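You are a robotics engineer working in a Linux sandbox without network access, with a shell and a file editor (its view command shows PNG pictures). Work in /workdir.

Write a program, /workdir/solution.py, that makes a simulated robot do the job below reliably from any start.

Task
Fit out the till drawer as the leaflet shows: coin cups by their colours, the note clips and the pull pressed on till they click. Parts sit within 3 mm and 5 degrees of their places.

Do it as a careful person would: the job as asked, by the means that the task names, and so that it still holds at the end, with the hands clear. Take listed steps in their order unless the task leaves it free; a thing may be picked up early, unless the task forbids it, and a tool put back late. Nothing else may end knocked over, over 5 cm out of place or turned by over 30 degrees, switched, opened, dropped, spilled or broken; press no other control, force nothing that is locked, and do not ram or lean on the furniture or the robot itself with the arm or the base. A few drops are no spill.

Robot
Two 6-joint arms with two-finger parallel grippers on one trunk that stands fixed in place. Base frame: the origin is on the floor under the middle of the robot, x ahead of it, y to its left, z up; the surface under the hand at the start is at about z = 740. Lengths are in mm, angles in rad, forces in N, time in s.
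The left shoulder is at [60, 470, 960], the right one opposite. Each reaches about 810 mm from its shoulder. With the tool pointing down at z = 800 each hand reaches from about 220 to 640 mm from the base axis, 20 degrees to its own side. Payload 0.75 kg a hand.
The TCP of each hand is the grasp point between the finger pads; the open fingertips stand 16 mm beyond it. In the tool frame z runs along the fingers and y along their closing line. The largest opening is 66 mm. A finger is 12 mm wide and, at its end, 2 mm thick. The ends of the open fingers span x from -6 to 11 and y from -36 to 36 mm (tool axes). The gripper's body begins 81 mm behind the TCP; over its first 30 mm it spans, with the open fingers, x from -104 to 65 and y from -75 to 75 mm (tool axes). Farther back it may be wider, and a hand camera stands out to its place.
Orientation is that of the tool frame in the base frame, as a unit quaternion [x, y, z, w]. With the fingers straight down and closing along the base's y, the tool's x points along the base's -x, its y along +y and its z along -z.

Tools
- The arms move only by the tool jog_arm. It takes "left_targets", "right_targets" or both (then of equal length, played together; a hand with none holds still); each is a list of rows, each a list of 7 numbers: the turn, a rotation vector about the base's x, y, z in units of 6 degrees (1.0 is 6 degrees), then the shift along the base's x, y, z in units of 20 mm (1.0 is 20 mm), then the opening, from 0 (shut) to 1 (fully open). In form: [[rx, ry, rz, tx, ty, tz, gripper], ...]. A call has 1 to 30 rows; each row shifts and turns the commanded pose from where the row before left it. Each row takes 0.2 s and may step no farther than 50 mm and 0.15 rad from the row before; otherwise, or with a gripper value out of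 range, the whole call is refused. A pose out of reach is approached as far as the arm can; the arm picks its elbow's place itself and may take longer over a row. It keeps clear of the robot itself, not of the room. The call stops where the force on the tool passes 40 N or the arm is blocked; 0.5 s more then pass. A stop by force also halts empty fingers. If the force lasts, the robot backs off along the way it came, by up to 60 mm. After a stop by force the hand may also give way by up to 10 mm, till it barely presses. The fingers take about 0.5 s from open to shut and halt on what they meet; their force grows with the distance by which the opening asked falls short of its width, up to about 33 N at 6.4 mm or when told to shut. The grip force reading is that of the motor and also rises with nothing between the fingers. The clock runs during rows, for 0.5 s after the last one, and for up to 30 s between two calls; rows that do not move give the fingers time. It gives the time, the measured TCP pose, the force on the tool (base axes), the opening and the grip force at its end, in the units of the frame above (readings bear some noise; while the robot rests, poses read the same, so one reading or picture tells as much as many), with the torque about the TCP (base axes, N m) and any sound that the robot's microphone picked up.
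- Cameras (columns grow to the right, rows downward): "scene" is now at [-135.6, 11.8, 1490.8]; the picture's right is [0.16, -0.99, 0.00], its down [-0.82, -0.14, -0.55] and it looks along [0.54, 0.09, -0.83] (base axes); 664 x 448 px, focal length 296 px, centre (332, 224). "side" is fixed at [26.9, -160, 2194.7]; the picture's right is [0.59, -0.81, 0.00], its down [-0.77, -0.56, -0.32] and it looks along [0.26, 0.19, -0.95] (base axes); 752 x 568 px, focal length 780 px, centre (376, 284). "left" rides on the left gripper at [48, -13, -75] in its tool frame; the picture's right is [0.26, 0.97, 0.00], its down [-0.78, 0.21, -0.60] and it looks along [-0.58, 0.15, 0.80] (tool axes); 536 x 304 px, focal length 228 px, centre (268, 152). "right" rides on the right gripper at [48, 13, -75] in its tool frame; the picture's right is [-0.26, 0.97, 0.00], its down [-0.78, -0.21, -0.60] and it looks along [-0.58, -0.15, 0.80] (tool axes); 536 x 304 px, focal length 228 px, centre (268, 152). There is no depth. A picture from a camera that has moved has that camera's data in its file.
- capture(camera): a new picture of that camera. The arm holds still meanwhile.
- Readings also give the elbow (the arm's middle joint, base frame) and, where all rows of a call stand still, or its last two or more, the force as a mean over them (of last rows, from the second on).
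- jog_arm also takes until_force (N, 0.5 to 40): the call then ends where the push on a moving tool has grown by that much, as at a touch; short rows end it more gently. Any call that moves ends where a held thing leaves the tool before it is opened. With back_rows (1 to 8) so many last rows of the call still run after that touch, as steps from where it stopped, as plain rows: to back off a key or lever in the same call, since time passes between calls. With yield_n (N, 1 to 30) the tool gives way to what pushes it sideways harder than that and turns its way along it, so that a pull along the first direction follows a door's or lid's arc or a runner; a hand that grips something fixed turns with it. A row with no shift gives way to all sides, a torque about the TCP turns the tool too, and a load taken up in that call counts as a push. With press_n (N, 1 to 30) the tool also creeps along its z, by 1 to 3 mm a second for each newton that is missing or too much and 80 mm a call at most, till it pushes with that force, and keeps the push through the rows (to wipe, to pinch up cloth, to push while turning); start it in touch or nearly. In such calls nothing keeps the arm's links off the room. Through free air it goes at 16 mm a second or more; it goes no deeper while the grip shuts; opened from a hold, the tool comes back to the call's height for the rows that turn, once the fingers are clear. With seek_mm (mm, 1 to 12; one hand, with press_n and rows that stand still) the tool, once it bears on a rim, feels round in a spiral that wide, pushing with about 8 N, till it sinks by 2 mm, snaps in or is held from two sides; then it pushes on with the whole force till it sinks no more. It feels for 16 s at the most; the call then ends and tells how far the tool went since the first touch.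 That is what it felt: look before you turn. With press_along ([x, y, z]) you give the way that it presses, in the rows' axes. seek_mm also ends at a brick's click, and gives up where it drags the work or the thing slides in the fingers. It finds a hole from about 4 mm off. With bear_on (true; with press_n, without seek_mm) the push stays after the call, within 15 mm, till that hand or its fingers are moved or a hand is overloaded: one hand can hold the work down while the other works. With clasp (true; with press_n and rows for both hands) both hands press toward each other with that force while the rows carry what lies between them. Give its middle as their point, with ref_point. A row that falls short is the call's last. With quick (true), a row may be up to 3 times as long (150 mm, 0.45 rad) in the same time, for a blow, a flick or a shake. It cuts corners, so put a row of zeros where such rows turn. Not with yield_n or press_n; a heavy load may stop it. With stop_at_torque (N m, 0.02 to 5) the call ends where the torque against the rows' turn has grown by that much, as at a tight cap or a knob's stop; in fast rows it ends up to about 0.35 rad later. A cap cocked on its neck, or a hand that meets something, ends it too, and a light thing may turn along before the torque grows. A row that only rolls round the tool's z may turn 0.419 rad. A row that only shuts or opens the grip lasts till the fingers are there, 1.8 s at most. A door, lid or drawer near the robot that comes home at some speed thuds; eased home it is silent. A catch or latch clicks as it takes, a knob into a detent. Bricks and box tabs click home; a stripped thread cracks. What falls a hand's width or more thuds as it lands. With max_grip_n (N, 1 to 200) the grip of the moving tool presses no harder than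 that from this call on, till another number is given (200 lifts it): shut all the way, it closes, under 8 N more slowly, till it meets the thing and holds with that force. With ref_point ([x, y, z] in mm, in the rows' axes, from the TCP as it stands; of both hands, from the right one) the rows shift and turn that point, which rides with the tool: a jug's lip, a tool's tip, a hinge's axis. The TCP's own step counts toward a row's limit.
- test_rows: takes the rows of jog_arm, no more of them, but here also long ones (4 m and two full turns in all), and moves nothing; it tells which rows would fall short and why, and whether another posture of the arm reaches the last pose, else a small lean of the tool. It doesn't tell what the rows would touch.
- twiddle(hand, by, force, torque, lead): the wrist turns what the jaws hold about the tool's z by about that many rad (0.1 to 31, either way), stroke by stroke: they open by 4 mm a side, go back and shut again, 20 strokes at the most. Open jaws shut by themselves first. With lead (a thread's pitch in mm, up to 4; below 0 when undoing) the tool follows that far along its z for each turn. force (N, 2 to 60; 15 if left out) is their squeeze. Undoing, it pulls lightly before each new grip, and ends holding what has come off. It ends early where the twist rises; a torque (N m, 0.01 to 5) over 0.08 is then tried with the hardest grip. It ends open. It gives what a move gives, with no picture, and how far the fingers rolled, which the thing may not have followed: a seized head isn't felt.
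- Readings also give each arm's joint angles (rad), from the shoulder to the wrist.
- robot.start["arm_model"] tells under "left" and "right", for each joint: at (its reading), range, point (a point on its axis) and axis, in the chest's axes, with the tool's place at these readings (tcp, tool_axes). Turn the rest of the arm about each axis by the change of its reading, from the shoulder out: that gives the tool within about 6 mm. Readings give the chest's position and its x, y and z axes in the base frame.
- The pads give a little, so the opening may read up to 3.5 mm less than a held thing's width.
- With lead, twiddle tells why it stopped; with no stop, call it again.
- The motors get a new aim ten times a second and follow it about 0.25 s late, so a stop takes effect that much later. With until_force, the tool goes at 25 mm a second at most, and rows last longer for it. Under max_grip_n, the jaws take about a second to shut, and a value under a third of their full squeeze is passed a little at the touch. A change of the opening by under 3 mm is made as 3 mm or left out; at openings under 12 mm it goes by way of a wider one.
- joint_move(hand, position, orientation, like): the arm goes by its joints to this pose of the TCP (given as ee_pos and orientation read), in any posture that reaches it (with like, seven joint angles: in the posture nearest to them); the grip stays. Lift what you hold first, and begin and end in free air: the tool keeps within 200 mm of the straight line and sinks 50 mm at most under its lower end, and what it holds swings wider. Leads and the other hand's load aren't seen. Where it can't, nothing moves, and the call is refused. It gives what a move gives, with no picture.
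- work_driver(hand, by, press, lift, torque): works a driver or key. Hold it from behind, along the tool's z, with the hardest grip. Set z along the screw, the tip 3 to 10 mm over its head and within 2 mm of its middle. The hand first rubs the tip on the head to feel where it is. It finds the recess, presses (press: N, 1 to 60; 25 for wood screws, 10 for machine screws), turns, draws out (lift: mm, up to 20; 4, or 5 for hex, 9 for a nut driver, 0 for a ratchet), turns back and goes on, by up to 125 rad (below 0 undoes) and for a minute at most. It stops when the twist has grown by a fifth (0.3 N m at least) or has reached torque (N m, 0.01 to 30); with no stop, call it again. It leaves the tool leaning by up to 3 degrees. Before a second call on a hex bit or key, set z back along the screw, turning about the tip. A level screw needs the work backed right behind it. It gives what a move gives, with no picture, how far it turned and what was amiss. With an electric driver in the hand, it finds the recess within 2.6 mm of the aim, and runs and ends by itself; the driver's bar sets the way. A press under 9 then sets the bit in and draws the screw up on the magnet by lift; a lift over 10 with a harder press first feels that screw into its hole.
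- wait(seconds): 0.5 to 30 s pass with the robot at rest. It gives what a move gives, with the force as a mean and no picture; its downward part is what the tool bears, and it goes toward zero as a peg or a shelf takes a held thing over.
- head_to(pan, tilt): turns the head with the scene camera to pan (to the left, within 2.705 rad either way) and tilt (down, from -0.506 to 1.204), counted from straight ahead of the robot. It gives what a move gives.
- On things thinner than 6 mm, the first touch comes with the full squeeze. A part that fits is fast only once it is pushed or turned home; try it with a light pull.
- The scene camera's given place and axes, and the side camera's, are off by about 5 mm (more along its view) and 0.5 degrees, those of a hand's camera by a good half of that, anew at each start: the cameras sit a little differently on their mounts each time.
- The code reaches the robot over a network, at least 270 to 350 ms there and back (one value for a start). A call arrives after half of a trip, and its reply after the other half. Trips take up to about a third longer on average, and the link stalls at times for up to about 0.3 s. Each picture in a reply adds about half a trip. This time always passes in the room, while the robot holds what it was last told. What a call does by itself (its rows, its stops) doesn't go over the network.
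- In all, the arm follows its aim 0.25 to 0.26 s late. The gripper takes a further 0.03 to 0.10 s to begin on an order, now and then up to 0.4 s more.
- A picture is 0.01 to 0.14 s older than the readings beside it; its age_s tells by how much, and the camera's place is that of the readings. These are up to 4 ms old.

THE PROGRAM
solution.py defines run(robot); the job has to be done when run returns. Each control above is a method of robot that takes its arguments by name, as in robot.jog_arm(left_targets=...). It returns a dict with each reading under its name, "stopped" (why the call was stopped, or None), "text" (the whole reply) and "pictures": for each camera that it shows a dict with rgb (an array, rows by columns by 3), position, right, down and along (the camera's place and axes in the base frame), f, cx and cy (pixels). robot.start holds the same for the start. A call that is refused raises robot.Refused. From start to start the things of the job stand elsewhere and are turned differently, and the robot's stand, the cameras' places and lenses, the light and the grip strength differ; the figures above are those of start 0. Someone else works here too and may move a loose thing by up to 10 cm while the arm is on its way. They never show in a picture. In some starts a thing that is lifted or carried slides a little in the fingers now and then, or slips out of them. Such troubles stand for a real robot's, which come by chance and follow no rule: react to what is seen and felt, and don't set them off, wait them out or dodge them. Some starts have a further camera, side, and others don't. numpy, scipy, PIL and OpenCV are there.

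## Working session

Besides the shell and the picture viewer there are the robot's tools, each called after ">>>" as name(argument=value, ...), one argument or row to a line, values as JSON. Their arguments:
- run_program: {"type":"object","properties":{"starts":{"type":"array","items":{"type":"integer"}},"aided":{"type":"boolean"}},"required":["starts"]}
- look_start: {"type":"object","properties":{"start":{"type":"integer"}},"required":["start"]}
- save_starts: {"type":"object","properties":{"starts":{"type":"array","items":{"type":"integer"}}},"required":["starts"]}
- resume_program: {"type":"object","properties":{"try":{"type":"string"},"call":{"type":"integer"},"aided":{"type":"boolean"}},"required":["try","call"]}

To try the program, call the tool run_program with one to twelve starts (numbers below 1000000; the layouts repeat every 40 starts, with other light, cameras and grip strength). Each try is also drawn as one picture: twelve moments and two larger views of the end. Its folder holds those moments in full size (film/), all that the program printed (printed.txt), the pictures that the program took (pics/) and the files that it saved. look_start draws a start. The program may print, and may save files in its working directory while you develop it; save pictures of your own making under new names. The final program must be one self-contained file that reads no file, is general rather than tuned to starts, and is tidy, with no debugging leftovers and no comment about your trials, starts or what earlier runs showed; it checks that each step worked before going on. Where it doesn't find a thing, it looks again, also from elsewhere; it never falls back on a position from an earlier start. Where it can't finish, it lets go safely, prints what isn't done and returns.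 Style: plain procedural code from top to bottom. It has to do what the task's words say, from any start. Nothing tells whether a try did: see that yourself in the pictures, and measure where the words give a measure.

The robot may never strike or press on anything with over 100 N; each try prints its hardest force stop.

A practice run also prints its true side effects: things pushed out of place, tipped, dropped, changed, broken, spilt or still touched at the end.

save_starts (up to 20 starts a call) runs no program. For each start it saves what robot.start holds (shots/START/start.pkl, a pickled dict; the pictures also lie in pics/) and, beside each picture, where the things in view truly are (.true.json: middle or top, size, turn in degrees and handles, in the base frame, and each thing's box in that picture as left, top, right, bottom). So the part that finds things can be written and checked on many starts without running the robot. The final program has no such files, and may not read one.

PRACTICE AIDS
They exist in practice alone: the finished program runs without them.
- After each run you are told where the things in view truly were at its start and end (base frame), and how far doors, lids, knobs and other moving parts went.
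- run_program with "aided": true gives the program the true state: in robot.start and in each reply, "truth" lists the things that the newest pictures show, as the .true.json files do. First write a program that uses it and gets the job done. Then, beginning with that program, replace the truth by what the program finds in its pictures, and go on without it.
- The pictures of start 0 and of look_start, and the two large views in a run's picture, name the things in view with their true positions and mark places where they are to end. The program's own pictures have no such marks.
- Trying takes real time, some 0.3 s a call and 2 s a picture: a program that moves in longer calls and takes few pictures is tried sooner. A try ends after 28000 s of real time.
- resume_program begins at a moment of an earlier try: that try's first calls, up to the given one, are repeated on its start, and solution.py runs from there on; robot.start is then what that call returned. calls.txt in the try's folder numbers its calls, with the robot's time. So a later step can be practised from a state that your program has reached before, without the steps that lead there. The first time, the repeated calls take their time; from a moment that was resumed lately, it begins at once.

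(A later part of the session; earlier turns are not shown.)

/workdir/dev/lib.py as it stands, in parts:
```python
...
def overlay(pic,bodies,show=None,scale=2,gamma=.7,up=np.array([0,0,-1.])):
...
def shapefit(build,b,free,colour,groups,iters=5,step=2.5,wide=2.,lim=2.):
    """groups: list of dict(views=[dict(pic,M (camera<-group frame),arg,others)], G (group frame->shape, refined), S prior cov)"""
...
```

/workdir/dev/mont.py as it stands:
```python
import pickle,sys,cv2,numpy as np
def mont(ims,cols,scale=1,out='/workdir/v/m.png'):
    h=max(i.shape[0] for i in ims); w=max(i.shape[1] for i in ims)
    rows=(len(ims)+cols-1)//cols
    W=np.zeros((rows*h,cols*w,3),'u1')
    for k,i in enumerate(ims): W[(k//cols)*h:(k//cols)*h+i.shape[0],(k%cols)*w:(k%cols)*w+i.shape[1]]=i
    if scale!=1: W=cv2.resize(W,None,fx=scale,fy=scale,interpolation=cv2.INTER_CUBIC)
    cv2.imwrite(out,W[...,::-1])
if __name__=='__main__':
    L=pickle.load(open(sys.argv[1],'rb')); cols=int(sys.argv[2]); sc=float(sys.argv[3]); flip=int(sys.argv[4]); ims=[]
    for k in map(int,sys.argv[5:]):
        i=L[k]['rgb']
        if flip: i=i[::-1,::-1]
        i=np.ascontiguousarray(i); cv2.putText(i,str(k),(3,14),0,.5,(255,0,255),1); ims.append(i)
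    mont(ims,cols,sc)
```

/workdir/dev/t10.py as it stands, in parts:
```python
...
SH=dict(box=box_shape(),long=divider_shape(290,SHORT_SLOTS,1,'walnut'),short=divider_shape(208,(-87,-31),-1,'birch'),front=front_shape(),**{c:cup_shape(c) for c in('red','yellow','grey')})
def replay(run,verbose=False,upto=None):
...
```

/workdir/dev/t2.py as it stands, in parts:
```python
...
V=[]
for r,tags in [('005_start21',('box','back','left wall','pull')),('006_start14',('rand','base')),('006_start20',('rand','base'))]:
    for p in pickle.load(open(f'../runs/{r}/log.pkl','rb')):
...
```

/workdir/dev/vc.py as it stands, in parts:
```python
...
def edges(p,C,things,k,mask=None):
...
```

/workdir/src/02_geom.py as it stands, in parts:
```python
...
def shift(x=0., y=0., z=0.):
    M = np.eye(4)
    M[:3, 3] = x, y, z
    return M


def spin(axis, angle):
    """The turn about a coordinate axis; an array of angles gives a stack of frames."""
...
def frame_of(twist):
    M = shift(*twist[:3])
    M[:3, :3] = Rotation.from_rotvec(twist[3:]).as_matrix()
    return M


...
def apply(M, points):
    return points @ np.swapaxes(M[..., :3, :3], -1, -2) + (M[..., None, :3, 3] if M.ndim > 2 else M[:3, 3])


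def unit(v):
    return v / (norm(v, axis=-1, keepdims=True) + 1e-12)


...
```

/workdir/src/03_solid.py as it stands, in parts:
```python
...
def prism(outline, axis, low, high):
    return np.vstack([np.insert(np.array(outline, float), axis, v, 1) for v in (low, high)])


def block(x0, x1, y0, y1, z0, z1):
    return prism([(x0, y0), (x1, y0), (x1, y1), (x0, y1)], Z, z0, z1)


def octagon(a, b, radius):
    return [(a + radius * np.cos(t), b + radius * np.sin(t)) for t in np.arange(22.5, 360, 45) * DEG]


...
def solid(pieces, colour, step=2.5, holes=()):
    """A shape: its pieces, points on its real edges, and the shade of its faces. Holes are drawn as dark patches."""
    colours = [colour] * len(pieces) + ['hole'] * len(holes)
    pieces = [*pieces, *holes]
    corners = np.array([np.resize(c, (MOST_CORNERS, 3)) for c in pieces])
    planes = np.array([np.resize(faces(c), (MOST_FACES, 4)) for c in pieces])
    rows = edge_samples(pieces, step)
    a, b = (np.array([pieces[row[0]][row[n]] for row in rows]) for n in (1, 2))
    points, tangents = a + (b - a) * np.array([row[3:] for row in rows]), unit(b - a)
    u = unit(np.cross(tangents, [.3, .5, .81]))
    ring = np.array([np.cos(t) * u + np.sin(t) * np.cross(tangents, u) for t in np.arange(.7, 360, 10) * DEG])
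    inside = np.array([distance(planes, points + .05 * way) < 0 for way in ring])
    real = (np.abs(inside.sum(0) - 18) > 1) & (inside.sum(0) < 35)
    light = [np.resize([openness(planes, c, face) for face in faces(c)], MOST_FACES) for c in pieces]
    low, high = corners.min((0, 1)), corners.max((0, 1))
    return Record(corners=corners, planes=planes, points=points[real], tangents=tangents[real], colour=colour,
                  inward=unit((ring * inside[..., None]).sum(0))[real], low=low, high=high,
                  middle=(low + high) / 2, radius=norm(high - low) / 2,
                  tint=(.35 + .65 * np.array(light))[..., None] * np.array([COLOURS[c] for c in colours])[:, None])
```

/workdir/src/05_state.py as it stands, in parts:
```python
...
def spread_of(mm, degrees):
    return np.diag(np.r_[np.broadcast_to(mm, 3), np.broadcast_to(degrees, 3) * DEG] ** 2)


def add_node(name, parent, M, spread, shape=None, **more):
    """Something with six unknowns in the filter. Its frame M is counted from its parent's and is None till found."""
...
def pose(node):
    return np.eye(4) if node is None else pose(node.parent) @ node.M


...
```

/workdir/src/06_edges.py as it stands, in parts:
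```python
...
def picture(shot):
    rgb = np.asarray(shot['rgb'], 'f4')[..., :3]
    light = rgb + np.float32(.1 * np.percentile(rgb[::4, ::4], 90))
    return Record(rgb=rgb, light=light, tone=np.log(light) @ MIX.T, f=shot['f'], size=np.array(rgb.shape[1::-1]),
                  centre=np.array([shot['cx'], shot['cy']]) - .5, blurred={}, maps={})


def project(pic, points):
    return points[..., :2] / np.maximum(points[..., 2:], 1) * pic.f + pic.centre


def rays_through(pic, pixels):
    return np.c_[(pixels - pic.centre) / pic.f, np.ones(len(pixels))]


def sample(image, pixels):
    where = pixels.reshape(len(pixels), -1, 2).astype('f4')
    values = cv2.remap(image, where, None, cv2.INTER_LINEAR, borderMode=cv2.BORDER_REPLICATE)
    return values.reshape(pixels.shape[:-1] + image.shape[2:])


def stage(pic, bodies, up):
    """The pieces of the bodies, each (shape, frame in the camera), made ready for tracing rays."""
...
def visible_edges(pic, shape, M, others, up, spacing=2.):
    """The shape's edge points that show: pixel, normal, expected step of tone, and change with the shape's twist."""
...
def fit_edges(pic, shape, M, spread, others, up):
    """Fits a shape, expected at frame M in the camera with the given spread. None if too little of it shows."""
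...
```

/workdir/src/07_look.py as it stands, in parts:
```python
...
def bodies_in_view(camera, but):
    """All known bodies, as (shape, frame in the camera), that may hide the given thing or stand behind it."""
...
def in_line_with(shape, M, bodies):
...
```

```bash
cd /workdir/src; cat > 08_find.py <<'E'
# ---------------------------------------------------------------- finding things whose place is not known

# Brightness, red over green and green over blue, as logarithms counted from the table's.
TONES = dict(table=[(-.9, .6), (-.1, .07), (-.1, .08)], birch=[(-.6, 1.1), (.13, .34), (.19, .52)],
             oak=[(-.9, .7), (.3, .52), (.4, .9)], walnut=[(-2, .25), (.21, .65), (.18, .7)],
             red=[(-2.6, .4), (.6, 2.2), (-.1, .8)], yellow=[(-1.8, .7), (.2, .75), (.65, 3)],
             brass=[(-1.8, 1.1), (.12, .7), (.4, 3)], grey=[(-1.7, .5), (.045, .2), (.01, .17)],
             black=[(-3, -.55), (0, .32), (-.03, .32)], green=[(-1.2, .6), (-.16, .1), (.2, .7)],
             white=[(.15, 1.2), (.03, .22), (.02, .24)])
WORK_LOW, WORK_HIGH = np.array([150, -680]), np.array([850, 680])


def on_level(pic, C, pixels, height):
    """Where the rays through the pixels of a camera at frame C come down to a height."""
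    rays = rays_through(pic, pixels) @ C[:3, :3].T
    return C[:3, 3] + rays * ((height - C[Z, 3]) / np.minimum(rays[:, Z], -1e-6))[:, None]


def pixel_grid(pic, step):
    return np.mgrid[:pic.size[1]:step, :pic.size[0]:step][::-1].reshape(2, -1).T


def covered(pic, bodies):
    mask = np.zeros(pic.rgb.shape[:2], 'u1')
    if bodies:
        for outline in stage(pic, bodies, np.zeros(3)).pixels:
            cv2.fillConvexPoly(mask, cv2.convexHull(np.clip(outline, -9000, 9000).round().astype('i4')), 1)
    return mask > 0


def colour_map(pic, camera, colour):
    """How well each pixel suits a colour, from 0 to 1. The table's top serves to balance the white."""
    if not pic.maps:
        tone, pixels = np.log(cv2.GaussianBlur(pic.rgb, None, .6) + 6) @ MIX.T, pixel_grid(pic, 4)
        spots = on_level(pic, pose(camera), pixels, pose(world.bench)[Z, 3])
        free = ~covered(pic, bodies_in_view(camera, None))[pixels[:, 1], pixels[:, 0]]
        pixels = pixels[free & (np.abs(spots[:, :2] - [520, 0]) < [190, 520]).all(1)]
        if len(pixels) > 150 or not hasattr(camera, 'table_tone'):
            camera.table_tone = np.median(tone[pixels[:, 1], pixels[:, 0]] if len(pixels) else tone[0], 0)
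        pic.maps['tone'] = tone - camera.table_tone
    if colour not in pic.maps:
        low, high = np.array(TONES[colour], 'f4').T
        within = np.minimum(pic.maps['tone'] - low, high - pic.maps['tone']) / np.array([.3, .05, .06], 'f4')
        pic.maps[colour] = np.clip(within.min(2) + .5, 0, 1)
    return pic.maps[colour]


def resting(shape, turn=np.eye(4), height=0):
    """The frame, over the table's top, of a shape that is turned so and rests at that height."""
    return shift(z=height - apply(turn, shape.corners)[..., Z].min()) @ turn @ shift(*-shape.middle * [1, 1, 0])


def standing_at(places, level):
    """Frames from rows of (x, y, yaw)."""
    M = spin(Z, places[:, 2])
    M[:, :2, 3], M[:, Z, 3] = places[:, :2], level
    return M


def suggest(pic, camera, shape, rests, hidden):
    """Frames at which the shape, resting in one of the given ways, covers a patch of its colour; the best first."""
    C, level = pose(camera), pose(world.bench)[Z, 3]
    suits = colour_map(pic, camera, shape.colour)
    pixels = np.argwhere((suits > .6) & ~hidden)[:, ::-1]
    spots = on_level(pic, C, pixels, level + 15)[:, :2]
    pixels = pixels[((spots > WORK_LOW) & (spots < WORK_HIGH)).all(1)]
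    if len(pixels) < 12:
        return []
    slopes = np.hypot(*(norm(cv2.Sobel(pic.tone, -1, a, 1 - a), axis=2) for a in (0, 1)))
    layers = np.dstack([np.where(hidden, .3, suits), np.where(hidden, .2, np.minimum(slopes / 1.2, 1))]).astype('f4')
    layers[[0, -1]] = layers[:, [0, -1]] = .2
    pick = rng.permutation(len(shape.points))[:70]
    points, inward = shape.points[pick], shape.inward[pick]
    probes = np.vstack([points + 1.2 * inward, points - (2 + 2.5 * (C[Z, 3] - level) / pic.f) * inward, points])

    def rate(places, ways):
        seen = sample(layers, project(pic, apply(inv(C) @ standing_at(places, level) @ rests[ways], probes)))
        inner, outer, edge = np.split(seen, 3, 1)
        return inner[..., 0].mean(1) - .7 * outer[..., 0].mean(1) + .6 * edge[..., 1].mean(1)

    count = 3000
    ways, yaws = rng.integers(len(rests), size=count), rng.uniform(-np.pi, np.pi, count)
    anchors = apply(spin(Z, yaws) @ rests[ways], points[rng.integers(len(points), size=count), None])[:, 0]
    places = np.c_[(on_level(pic, C, pixels[rng.integers(len(pixels), size=count)], level + anchors[:, Z]) - anchors)[:, :2], yaws]
    scores = rate(places, ways)
    for keep, size in [(100, .25), (70, .15), (50, .08), (40, .04), (40, .02)]:
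        best = np.argsort(-scores)[:keep]
        tries = places[best, None] + rng.normal(size=(keep, 16, 3)) * size * np.array([shape.radius, shape.radius, 1.3])
        tries[:, 0], ways = places[best], ways[best]
        rated = rate(tries.reshape(-1, 3), np.repeat(ways, 16)).reshape(keep, 16)
        places, scores = tries[np.arange(keep), rated.argmax(1)], rated.max(1)
    found = []
    for M in (standing_at(places, level) @ rests[ways])[np.argsort(-scores)]:
        if all(norm(apply(M, points) - apply(other, points), axis=1).mean() > .2 * shape.radius for other in found):
            found.append(M)
    return found[:12]


def judge(pic, camera, shape, M, spread, others):
    """Fits the shape from frame M on. Gives how sure it is that the shape is there, and the fitted frame."""
    view = inv(pose(camera))
    turn = np.kron(np.eye(2), M[:3, :3].T)
    others = in_line_with(shape, view @ M, others)
    fit = fit_edges(pic, shape, view @ M, turn @ spread @ turn.T, others, view[:3, Z])
    if fit is None:
        return 0, M
    M = M @ frame_of(fit.twist)
    inner = project(pic, apply(view @ M, shape.points + 1.2 * shape.inward)[fit.edges.index])
    suits = sample(colour_map(pic, camera, shape.colour), inner).mean()
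    return fit.score * min(1, .3 + suits) * fit.count / (fit.count + 8), M
E
cd ../dev; cat > pm.py <<'E'
from lib import *
CLIP=dict(w=9.,y0=-9.,y1=9.,h=14.,jw=9.,ji=5.2,jo=8.,jl=-12.,tw=7.,tz=4.,tt=1.2,by=-80.,bz=-20.,ey=-92.,ez=-15.)
def clip_p(b):
    g=Record(**b)
    return [block(-g.w,g.w,g.y0,g.y1,0,g.h)]+[block(-g.jw,g.jw,s*g.ji,s*g.jo,g.jl,0) for s in(-1,1)]+[prism([(g.y0,g.tz-g.tt),(g.y0,g.tz+g.tt),(g.by,g.bz+g.tt),(g.by,g.bz-g.tt)],X,-g.tw,g.tw),prism([(g.by,g.bz+g.tt),(g.by,g.bz-g.tt),(g.ey,g.ez-g.tt),(g.ey,g.ez+g.tt)],X,-g.tw,g.tw)]
PULL=dict(L=38.,y0=-15.,y1=-5.,h=8.,c=2.,px=24.,pw=6.,ph=6.,y2=7.,r=2.7,y3=15.)
def pull_p(b):
    g=Record(**b); o=[(g.y0,-g.h+g.c),(g.y0,g.h-g.c),(g.y0+g.c,g.h),(g.y1-g.c,g.h),(g.y1,g.h-g.c),(g.y1,g.c-g.h),(g.y1-g.c,-g.h),(g.y0+g.c,-g.h)]
    return [prism(o,X,-g.L,g.L)]+[block(s*g.px-g.pw,s*g.px+g.pw,g.y1,g.y2,-g.ph,g.ph) for s in(-1,1)]+[prism(octagon(s*g.px,0,g.r),Y,g.y2,g.y3) for s in(-1,1)]
RAIL=dict(L=100.,t=4.5,h=36.,fl=100.,f0=4.5,f1=30.,fh=4.)
def rail_p(b):
    g=Record(**b); return [block(-g.L,g.L,-g.t,g.t,0,g.h),block(-g.fl,g.fl,g.t,g.f1,0,g.fh)]
RACK=dict(x0=50.,x1=70.,y0=-120.,y1=120.,h=13.,e=18.,eh=3.)
def rack_p(b):
    g=Record(**b); return [block(s*g.x0,s*g.x1,g.y0,g.y1,0,g.h) for s in(-1,1)]+[block(-g.x0,g.x0,g.y0,g.y0+g.e,0,g.eh),block(-g.x0,g.x0,g.y1-g.e,g.y1,0,g.eh)]
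LEAF=dict(L=210.,t=1.,y=110.,h=300.)
def leaf_p(b):
    g=Record(**b); return [prism([(0,0),(2,0),(g.y+2,g.h),(g.y,g.h)],Y,-g.L,g.L)]
def loadviews():
    V=pickle.load(open('views9.pkl','rb'))
    for v in V: v['pic']=picture(v)
    return V
def asworld(v,skip=()):
    world.nodes=[]; world.cov=np.zeros((0,0)); world.arms=[]
    world.bench=add_node('bench',None,shift(z=740),spread_of(.1,.01))
    cam=add_node('cam',None,v['C'],spread_of(.5,.1))
    for n,s,M in v['bodies']+[('limb',)+b for b in v['limbs']]:
        if not any(k in n for k in skip): add_node(n,None,M,spread_of(.1,.1),s)
    return cam
def findall(v,cam,shape,rests,n,spread=spread_of((4,4,.5),(.5,.5,6)),least=.3):
    out=[]; pic=v['pic']
    for i in range(n):
        B=bodies_in_view(cam,None); S=suggest(pic,cam,shape,np.array(rests),covered(pic,B))
        J=sorted((judge(pic,cam,shape,M,spread,B) for M in S),key=lambda x:-x[0])
        if not J or J[0][0]<least: break
        out.append(J[0]); add_node('found',None,J[0][1],spread,shape)
    return out
E
cat > t12.py <<'E'
from t10 import *
from pm import *
import io,contextlib
V=[v for v in loadviews() if v['cam']=='scene']; ims=[]
S=dict(clip=solid(clip_p(CLIP),'black'),pull=solid(pull_p(PULL),'brass'),rail=solid(rail_p(RAIL),'green'),rack=solid(rack_p(RACK),'green'),leaf=solid(leaf_p(LEAF),'white',5))
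for v in V:
    cam=asworld(v,['cup','divider','oak','box']); t=time.time(); s=''
    R=lambda k,*a:[resting(k,*a)]
    for name,sh,rests,n in [('box',SH['box'],R(SH['box']),1),('leaf',S['leaf'],R(S['leaf']),1),('front',SH['front'],R(SH['front'],np.eye(4),3),1),('long',SH['long'],R(SH['long'],np.eye(4),4),2),('short',SH['short'],R(SH['short'],np.eye(4),4),3),('rack',S['rack'],R(S['rack']),1),('rail',S['rail'],R(S['rail']),1)]+[(c,SH[c],R(SH[c]),n) for c,n in(('red',3),('yellow',3),('grey',2))]+[('pull',S['pull'],R(S['pull']),1),('clip',S['clip'],[resting(S['clip'],spin(Y,a*np.pi/2)) for a in(-1,1)]+[shift(z=36)],4)]:
        o=findall(v,cam,sh,rests,n,least=.1); s+=f' {name}:'+','.join(f'{x[0]*100:.0f}' for x in o)
    print(v['run'],round(time.time()-t,1),s)
    B=[(n.shape,inv(v['C'])@n.M) for n in world.nodes if n.name=='found']
    ims.append(overlay(v['pic'],B,scale=3)[150:900,330:1750])
mont(ims[:6],2,.68)
E
python t12.py
```

```text
009_start42 3.1  box:68 leaf:25 front:29 long:35,31 short:28,32,30 rack:30 rail:25 red:70,62,58 yellow:48,44,43 grey:31,27 pull:46 clip:40,42,34,33
009_start50 2.7  box:63 leaf:14 front:24 long:29,26 short:29,26,26 rack:27 rail:35 red:56,52,45 yellow:43,43,40 grey:30,22 pull:43 clip:46,39,37,39
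009_start55 2.9  box:69 leaf:27 front:32 long:39,36 short:36,35,28 rack:34 rail:35 red:62,59,58 yellow:50,50,48 grey:37,33 pull:53 clip:46,46,41,38
009_start56 2.5  box:56 leaf:20 front:33 long:32,26 short:30,27,26 rack:34 rail:29 red:59,51,47 yellow:43,43,39 grey:54,26 pull:45 clip:40,43,39,41
009_start58 2.5  box:61 leaf:22 front:29 long:28,25 short:24,23,19 rack:29 rail:30 red:54,36,45 yellow:36,40,38 grey:59,39 pull:52 clip:39,35,36,38
009_start64 2.6  box:70 leaf:28 front:26 long:36,29 short:26,22,26 rack:36 rail:35 red:57,58,50 yellow:52,48,46 grey:29,27 pull:25 clip:33,32,42,34
009_start66 2.9  box:60 leaf:31 front:34 long:38,37 short:34,27,23 rack:48 rail:39 red:61,54,55 yellow:46,48,40 grey:22,20 pull:45 clip:48,37,33,32
009_start73 2.6  box:63 leaf:18 front:24 long:32,28 short:19,25,19 rack:23 rail:23 red:55,48,53 yellow:47,40,39 grey:33,20 pull:37 clip:33,30,29,30
```

View /workdir/v/m.png

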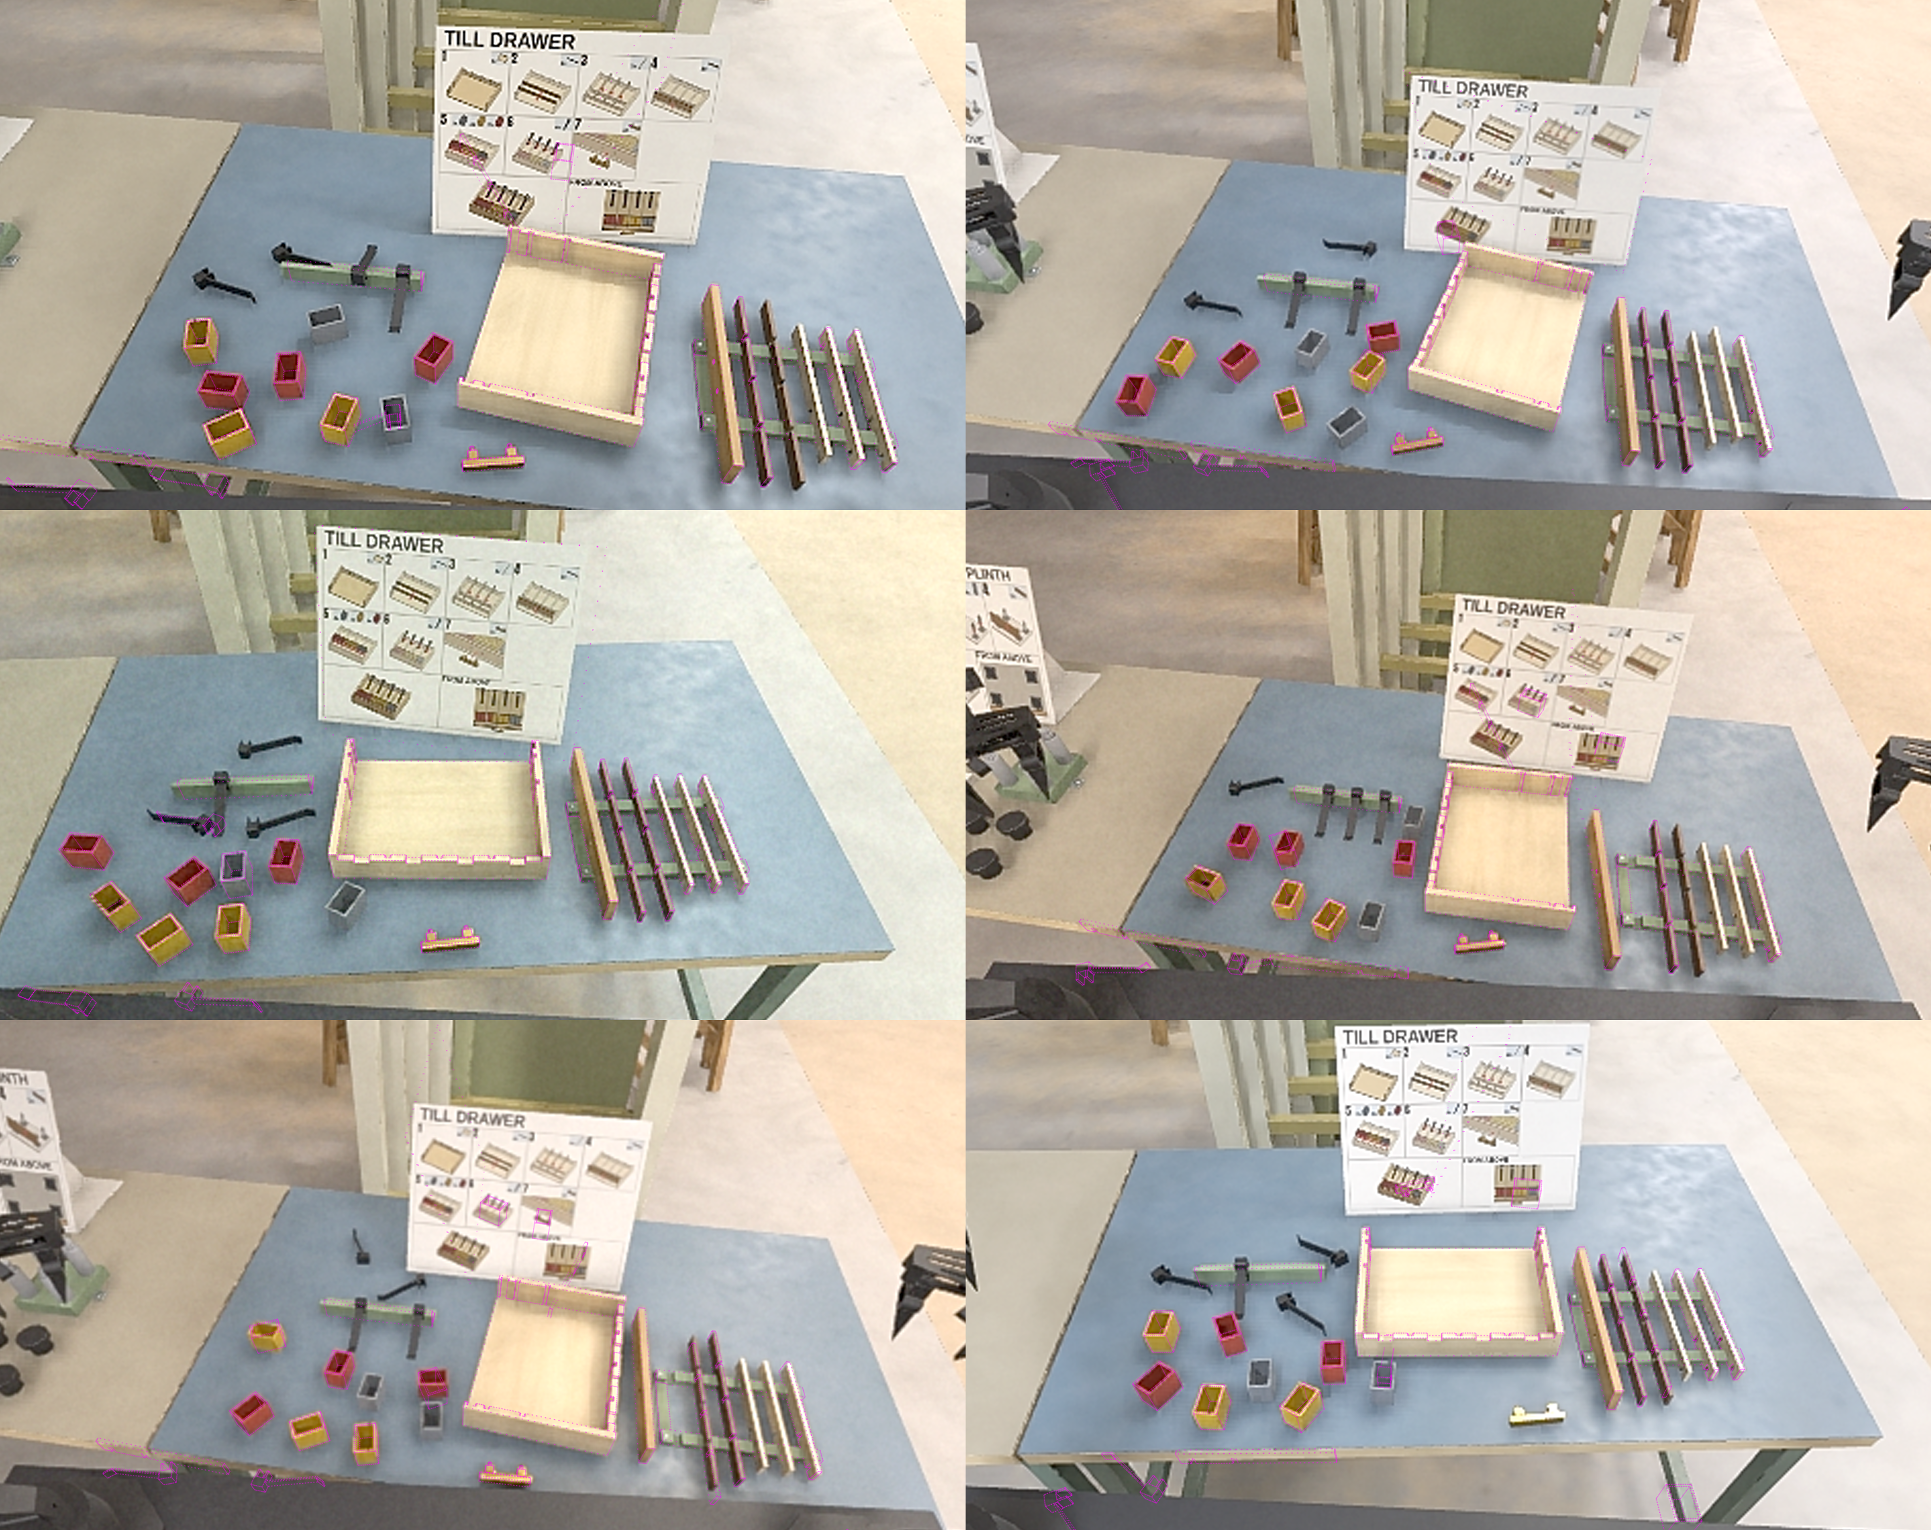

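```bash
cd /workdir/src; python - <<'E'
import re
s=open('03_solid.py').read()
s=s.replace("""    low, high = corners.min((0, 1)), corners.max((0, 1))
""","""    middles = np.array([pieces[row[0]].mean(0) for row in rows])
    inner = points + rng.uniform(.15, .8, (len(rows), 1)) * (middles - points)
    low, high = corners.min((0, 1)), corners.max((0, 1))
""").replace("inward=unit((ring * inside[..., None]).sum(0))[real], low=low, high=high,","outward=-unit((ring * inside[..., None]).sum(0))[real], inner=inner[real], low=low, high=high,")
open('03_solid.py','w').write(s)
s=open('08_find.py').read()
s=s.replace("""    points, inward = shape.points[pick], shape.inward[pick]
    probes = np.vstack([points + 1.2 * inward, points - (2 + 2.5 * (C[Z, 3] - level) / pic.f) * inward, points])
""","""    points = shape.points[pick]
    probes = np.vstack([shape.inner[pick], points + (2 + 2.5 * (C[Z, 3] - level) / pic.f) * shape.outward[pick], points])
""").replace("shape.points + 1.2 * shape.inward)","shape.inner)")
s=s.replace("""    spots = on_level(pic, C, pixels, level + 15)[:, :2]
    pixels = pixels[((spots > WORK_LOW) & (spots < WORK_HIGH)).all(1)]
""","""    pixels = pixels[over_table(on_level(pic, C, pixels, level + 15)) > 0]
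""").replace("WORK_LOW, WORK_HIGH = np.array([150, -680]), np.array([850, 680])\n","")
s=s.replace("def resting(",'''def outline_table(pic, camera):
    """Keeps the lines that bound the table's top."""
    suits = cv2.morphologyEx((colour_map(pic, camera, 'table') > .5).astype('u1'), cv2.MORPH_OPEN, np.ones((3, 3)))
    _, labels, stats, _ = cv2.connectedComponentsWithStats(suits)
    pixels = np.argwhere(labels == 1 + stats[1:, cv2.CC_STAT_AREA].argmax())[:, ::-1]
    world.table = ConvexHull(on_level(pic, pose(camera), pixels, pose(world.bench)[Z, 3])[:, :2]).equations


def over_table(points):
    """How far inside the table's outline each point is."""
    return -(points[..., :2] @ world.table[:, :2].T + world.table[:, 2]).max(-1)


def resting(''')
open('08_find.py','w').write(s)
E
cd ../dev; cat > t13.py <<'E'
from pm import *
V=[v for v in loadviews() if v['cam']=='scene']
for v in V:
    cam=asworld(v); pic=v['pic']; outline_table(pic,cam)
    g=np.mgrid[100:1300:4,-1000:900:4].reshape(2,-1).T; g=g[over_table(g)>0]; r=cv2.minAreaRect(g.astype('f4'))
    m=cv2.morphologyEx((colour_map(pic,cam,'white')>.5).astype('u1'),cv2.MORPH_CLOSE,np.ones((3,3)))
    print(v['run'],np.round(np.r_[r[0],r[1],r[2]]),'edge at y=0',g[np.abs(g[:,1])<3,0].min())
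# leaflet corners clicked in the montage (x .68, crop 330,150, scale 3)
for i,ox,oy,pts in[(0,0,0,[(433,230),(696,244),(437,26),(716,34)]),(2,0,510,[(317,720),(561,743),(317,526),(578,544)]),(5,965,1020,[(1346,1215),(1574,1208),(1336,1024),(1590,1022)])]:
    v=V[i]; uv=((np.array(pts)-[ox,oy])/.68+[330,150])/3-.33; P=on_level(v['pic'],v['C'],uv[:2],740); w=norm(P[0]-P[1])
    for z in range(800,1200,2):
        Q=on_level(v['pic'],v['C'],uv[2:],z)
        if norm(Q[0]-Q[1])<w: break
    print(P.ravel(),w,z,(Q-P).mean(0))
E
python t13.py
```

```text
009_start42 [ 574. -116. 1193.  703.   85.] edge at y=0 232
009_start50 [ 560.  -77. 1190.  698.   84.] edge at y=0 220
009_start55 [ 627.   76.  704. 1191.    6.] edge at y=0 284
009_start56 [ 568. -113. 1196.  700.   84.] edge at y=0 232
009_start58 [569.  47. 839. 706.  85.] edge at y=0 224
009_start64 [ 668.    7.  706. 1196.    4.] edge at y=0 316
009_start66 [ 612.   -4. 1192.  696.   90.] edge at y=0 264
009_start73 [ 692.  -54. 1188.  704.   90.] edge at y=0 340
[ 698.32   73.64  740.    685.79 -349.86  740.  ] 423.68227428703335 976 [201.71   1.9  236.  ]
[ 752.65  291.7   740.    714.37 -133.09  740.  ] 426.50181766669135 982 [193.78  -5.43 242.  ]
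[ 792.75  184.36  740.    835.91 -236.64  740.  ] 423.21572594345463 1004 [155.57  12.19 264.  ]
```

```bash
cd /workdir/src; python - <<'E'
s=open('08_find.py').read()
s=s.replace("cv2.connectedComponentsWithStats(suits)","cv2.connectedComponentsWithStats(cv2.dilate(suits, np.ones((15, 15))))").replace("np.argwhere(labels == 1 +","np.argwhere(labels * suits == 1 +")
open('08_find.py','w').write(s)
E
cd ../dev; cat > t14.py <<'E'
from t10 import *
from pm import *
import io,contextlib
LEAF.update(y=175,h=245)
V=loadviews(); runs=sorted({v['run'] for v in V})
with contextlib.redirect_stdout(io.StringIO()): X5=replay('005_start21'); X8=replay('008_start61',upto=22)
S=dict(clip=solid(clip_p(CLIP),'black'),pull=solid(pull_p(PULL),'brass'),rail=solid(rail_p(RAIL),'green'),rack=solid(rack_p(RACK),'green'),leaf=solid(leaf_p(LEAF),'white',5))
F={}
for r in runs:
    v=[v for v in V if v['run']==r][0]; cam=asworld(v); outline_table(v['pic'],cam); R=lambda k,*a:[resting(k,*a)]; s=''
    add_node('platform',None,np.eye(4),spread_of(1,1),solid([block(-300,160,-650,650,700,835)],'black',30))
    for name,rests,n in [('leaf',R(S['leaf']),1),('rack',R(S['rack']),1),('rail',R(S['rail']),1),('pull',R(S['pull']),1),('clip',[resting(S['clip'],spin(Y,a*np.pi/2)) for a in(-1,1)]+[shift(z=36)],4)]:
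        o=findall(v,cam,S[name],rests,n,least=.1,**(dict(spread=spread_of((8,8,.5),(4,4,3))) if name=='leaf' else {})); F[r,name]=o; s+=f' {name}:'+','.join(f'{x[0]*100:.0f}' for x in o)
    print(r,s,F[r,'rail'][0][1][:2,3],np.arctan2(*F[r,'rail'][0][1][[1,0],0])/DEG//1)
    v['im']=overlay(v['pic'],[(n.shape,inv(v['C'])@n.M) for n in world.nodes if n.name=='found'],scale=3)[100:900,330:1750]
mont([v['im'] for v in V if 'im' in v][:4],2,.68)
pickle.dump(F,open('found9.pkl','wb'))
for v in X5+X8: v['rgb']=v['pic'].rgb.astype('u1'); v['f']=v['pic'].f; v['cx'],v['cy']=v['pic'].centre+.5; del v['pic']
pickle.dump(X5+X8,open('views58.pkl','wb'))
E
python t14.py
```

```text
009_start42  leaf:48 rack:45 rail:29 pull:66 clip:69,62,30,24 [583.73 218.2 ] -103.0
009_start50  leaf:42 rack:44 rail:57 pull:68 clip:52,46,39,52 [565.78 218.79] -95.0
009_start55  leaf:47 rack:47 rail:43 pull:67 clip:49,43,45,42 [568.77 379.19] -84.0
009_start56  leaf:42 rack:57 rail:46 pull:61 clip:42,38,35,21 [577.12 192.96] -95.0
009_start58  leaf:43 rack:47 rail:42 pull:63 clip:44,48,41,38 [557.87 186.14] -96.0
009_start64  leaf:42 rack:46 rail:54 pull:31 clip:39,38,49,23 [615.12 296.55] -86.0
009_start66  leaf:38 rack:61 rail:47 pull:61 clip:50,46,45,16 [585.23 292.11] -91.0
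009_start73  leaf:44 rack:33 rail:54 pull:63 clip:55,51,37,39 [662.68 239.27] -91.0
```

View /workdir/v/m.png

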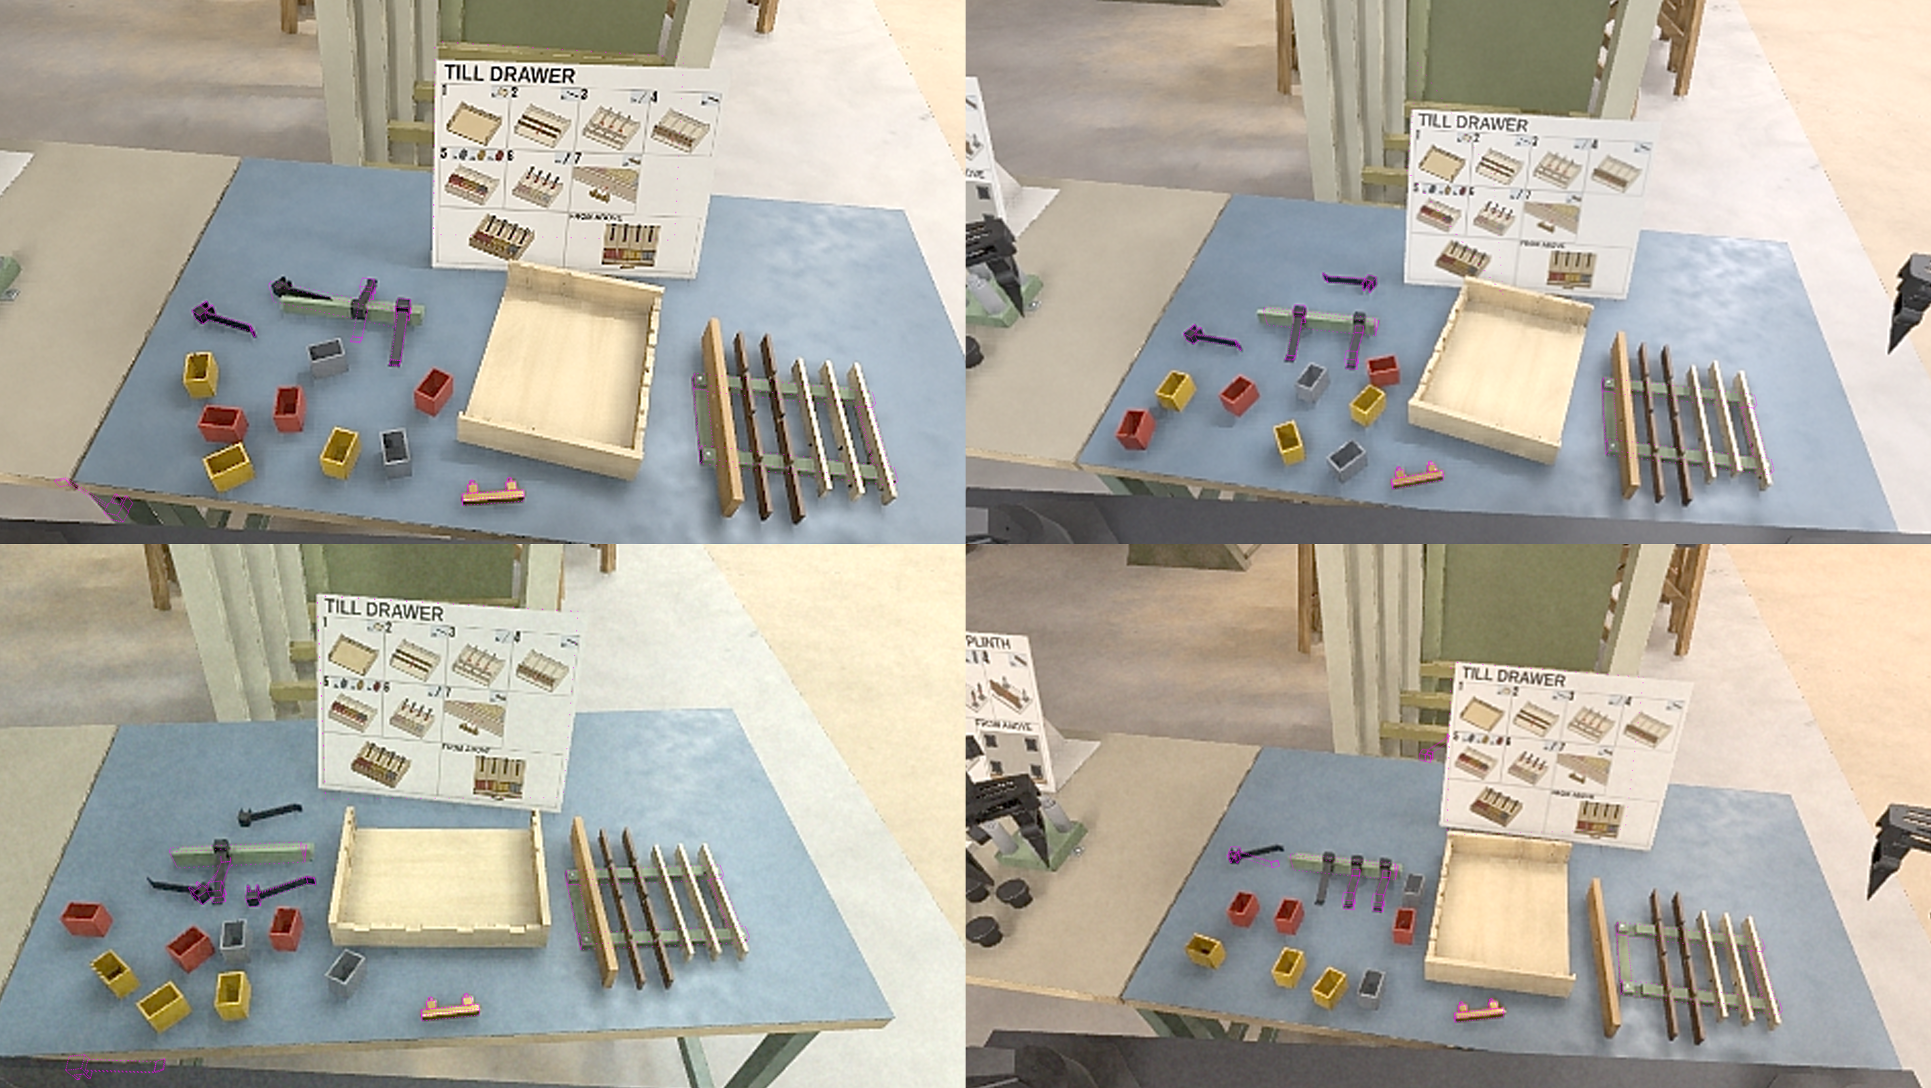

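```bash
cd /workdir/dev; cat > t15.py <<'E'
from pm import *
LEAF.update(y=175,h=245)
V=loadviews(); F=pickle.load(open('found9.pkl','rb')); W=pickle.load(open('views58.pkl','rb'))
for v in W: v['pic']=picture(v)
def views(run,G,shape,far=330,skip=None,src=None):
    out=[]
    for v in src or V+W:
        if v['run']!=run: continue
        view=inv(v['C']); m=apply(view@G,shape.middle)
        if v['cam']=='scene' and far<900 or norm(m)>far or m[2]<0: continue
        oth=[(s,view@M) for n,s,M in v['bodies'] if not(skip and skip(n,M))]
        out.append(dict(pic=v['pic'],M=view,up=view[:3,2],others=in_line_with(shape,view@G,oth),own=SD(.4,.4,.4,.15,.15,.15)))
    return out
def start(gs,shape):
    for g in gs:
        fs=[fit_edges(v['pic'],shape,v['M']@g['G'],g['S'],v['others'],v['up']) for v in g['views']]; fs=[f for f in fs if f]
        if fs: g['t']=max(fs,key=lambda f:f.score*f.count**.5).twist
def show(gs,n=6,pad=25):
    vs=sorted([v for g in gs for v in g['views'] if 'score' in v],key=lambda v:-len(visible_edges(v['pic'],*v['body'],v['others'],v['up'],4).index))[:n]; ims=[]
    for v in vs:
        s,M=v['body']; uv=np.clip(project(v['pic'],apply(M,s.points)),0,v['pic'].size); lo=np.maximum(uv.min(0)-pad,0).astype(int); hi=(uv.max(0)+pad).astype(int); k=int(min(6,np.ceil(600/(hi-lo).max())))
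        ims.append(overlay(v['pic'],[v['body']]+v['others'],[0],k,.55)[lo[1]*k:hi[1]*k,lo[0]*k:hi[0]*k][:450,:620])
    return ims
if __name__=='__main__':
  runs=sorted({v['run'] for v in V}); ims=[]; out={}
  for name,b,build,col,far,S in[('leaf',LEAF,leaf_p,'white',2000,SD(5,5,.1,.1,.1,2)),('rack',RACK,rack_p,'green',400,SD(5,5,.1,.1,.1,2)),('rail',RAIL,rail_p,'green',400,SD(5,5,.1,.1,.1,2)),('pull',PULL,pull_p,'brass',330,SD(3,3,.2,2,.2,3))]:
    sh=solid(build(b),col); gs=[dict(G=F[r,name][0][1],S=S,views=views(r,F[r,name][0][1],sh,far)) for r in runs if F[r,name][0][0]>.4]
    if name=='pull':
        v=[v for v in W if v['run']=='008_start61' and v['k']==21][0]; cam=asworld(v); world.table=np.array([[-1,0,100.]]); G=findall(v,cam,sh,[resting(sh)],1,least=0)[0][1]; gs.append(dict(G=G,S=S,views=views('008_start61',G,sh,200)))
        gs.append(dict(G=G,S=S,views=views('005_start21',G,sh,250)))
    for k in range(2):
        start(gs,solid(build(b),col)); b=shapefit(build,b,[k for k in b if k not in(('t',) if name=='leaf' else ('f0','y1') if name=='rail' else ('y0',) if name=='pull' else ())],col,gs,wide=4,lim=3)
    out[name]=b
    if name!='leaf': ims+=show(gs,3)
  mont(ims,3); pickle.dump(out,open('shapes1.pkl','wb'))
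E
time python t15.py
```

```text
[0.07 0.5  0.69] L=212.45±0.5 y=178.83±2.1 h=244.83±1.0
[0.1  0.48 0.69] L=213.03±0.5 y=178.38±2.1 h=244.99±1.0
[0.38 0.6  0.73] x0=51.86±0.1 x1=71.95±0.1 y0=-119.8±1.8 y1=116.6±1.8 h=13.9±0.2 e=19.86±0.1 eh=3.72±0.3
[0.39 0.59 0.74] x0=51.88±0.1 x1=71.96±0.1 y0=-119.81±1.8 y1=116.61±1.8 h=13.87±0.2 e=19.87±0.1 eh=3.7±0.3
[0.09 0.67 0.74] L=106.61±0.3 t=5.1±0.3 h=27.37±0.3 fl=106.41±0.4 f1=33.98±1.0 fh=4.09±1.1
[0.38 0.67 0.78] L=106.87±0.2 t=4.56±0.3 h=27.24±0.3 fl=106.81±0.4 f1=34.02±0.8 fh=4.56±0.9
[0.63 0.72 0.81] L=37.68±0.1 y1=-5.24±0.1 h=7.19±0.1 c=0.02±0.1 px=24.01±0.1 pw=5.99±0.1 ph=7.36±0.1 y2=6.77±0.1 r=2.87±0.1 y3=14.32±0.2
[0.63 0.73 0.81] L=37.71±0.1 y1=-5.28±0.1 h=7.17±0.1 c=-0.02±0.1 px=24.0±0.1 pw=6.0±0.1 ph=7.35±0.1 y2=6.75±0.1 r=2.86±0.1 y3=14.29±0.2
real	0m14.331s
user	0m12.675s
sys	0m1.632s
```

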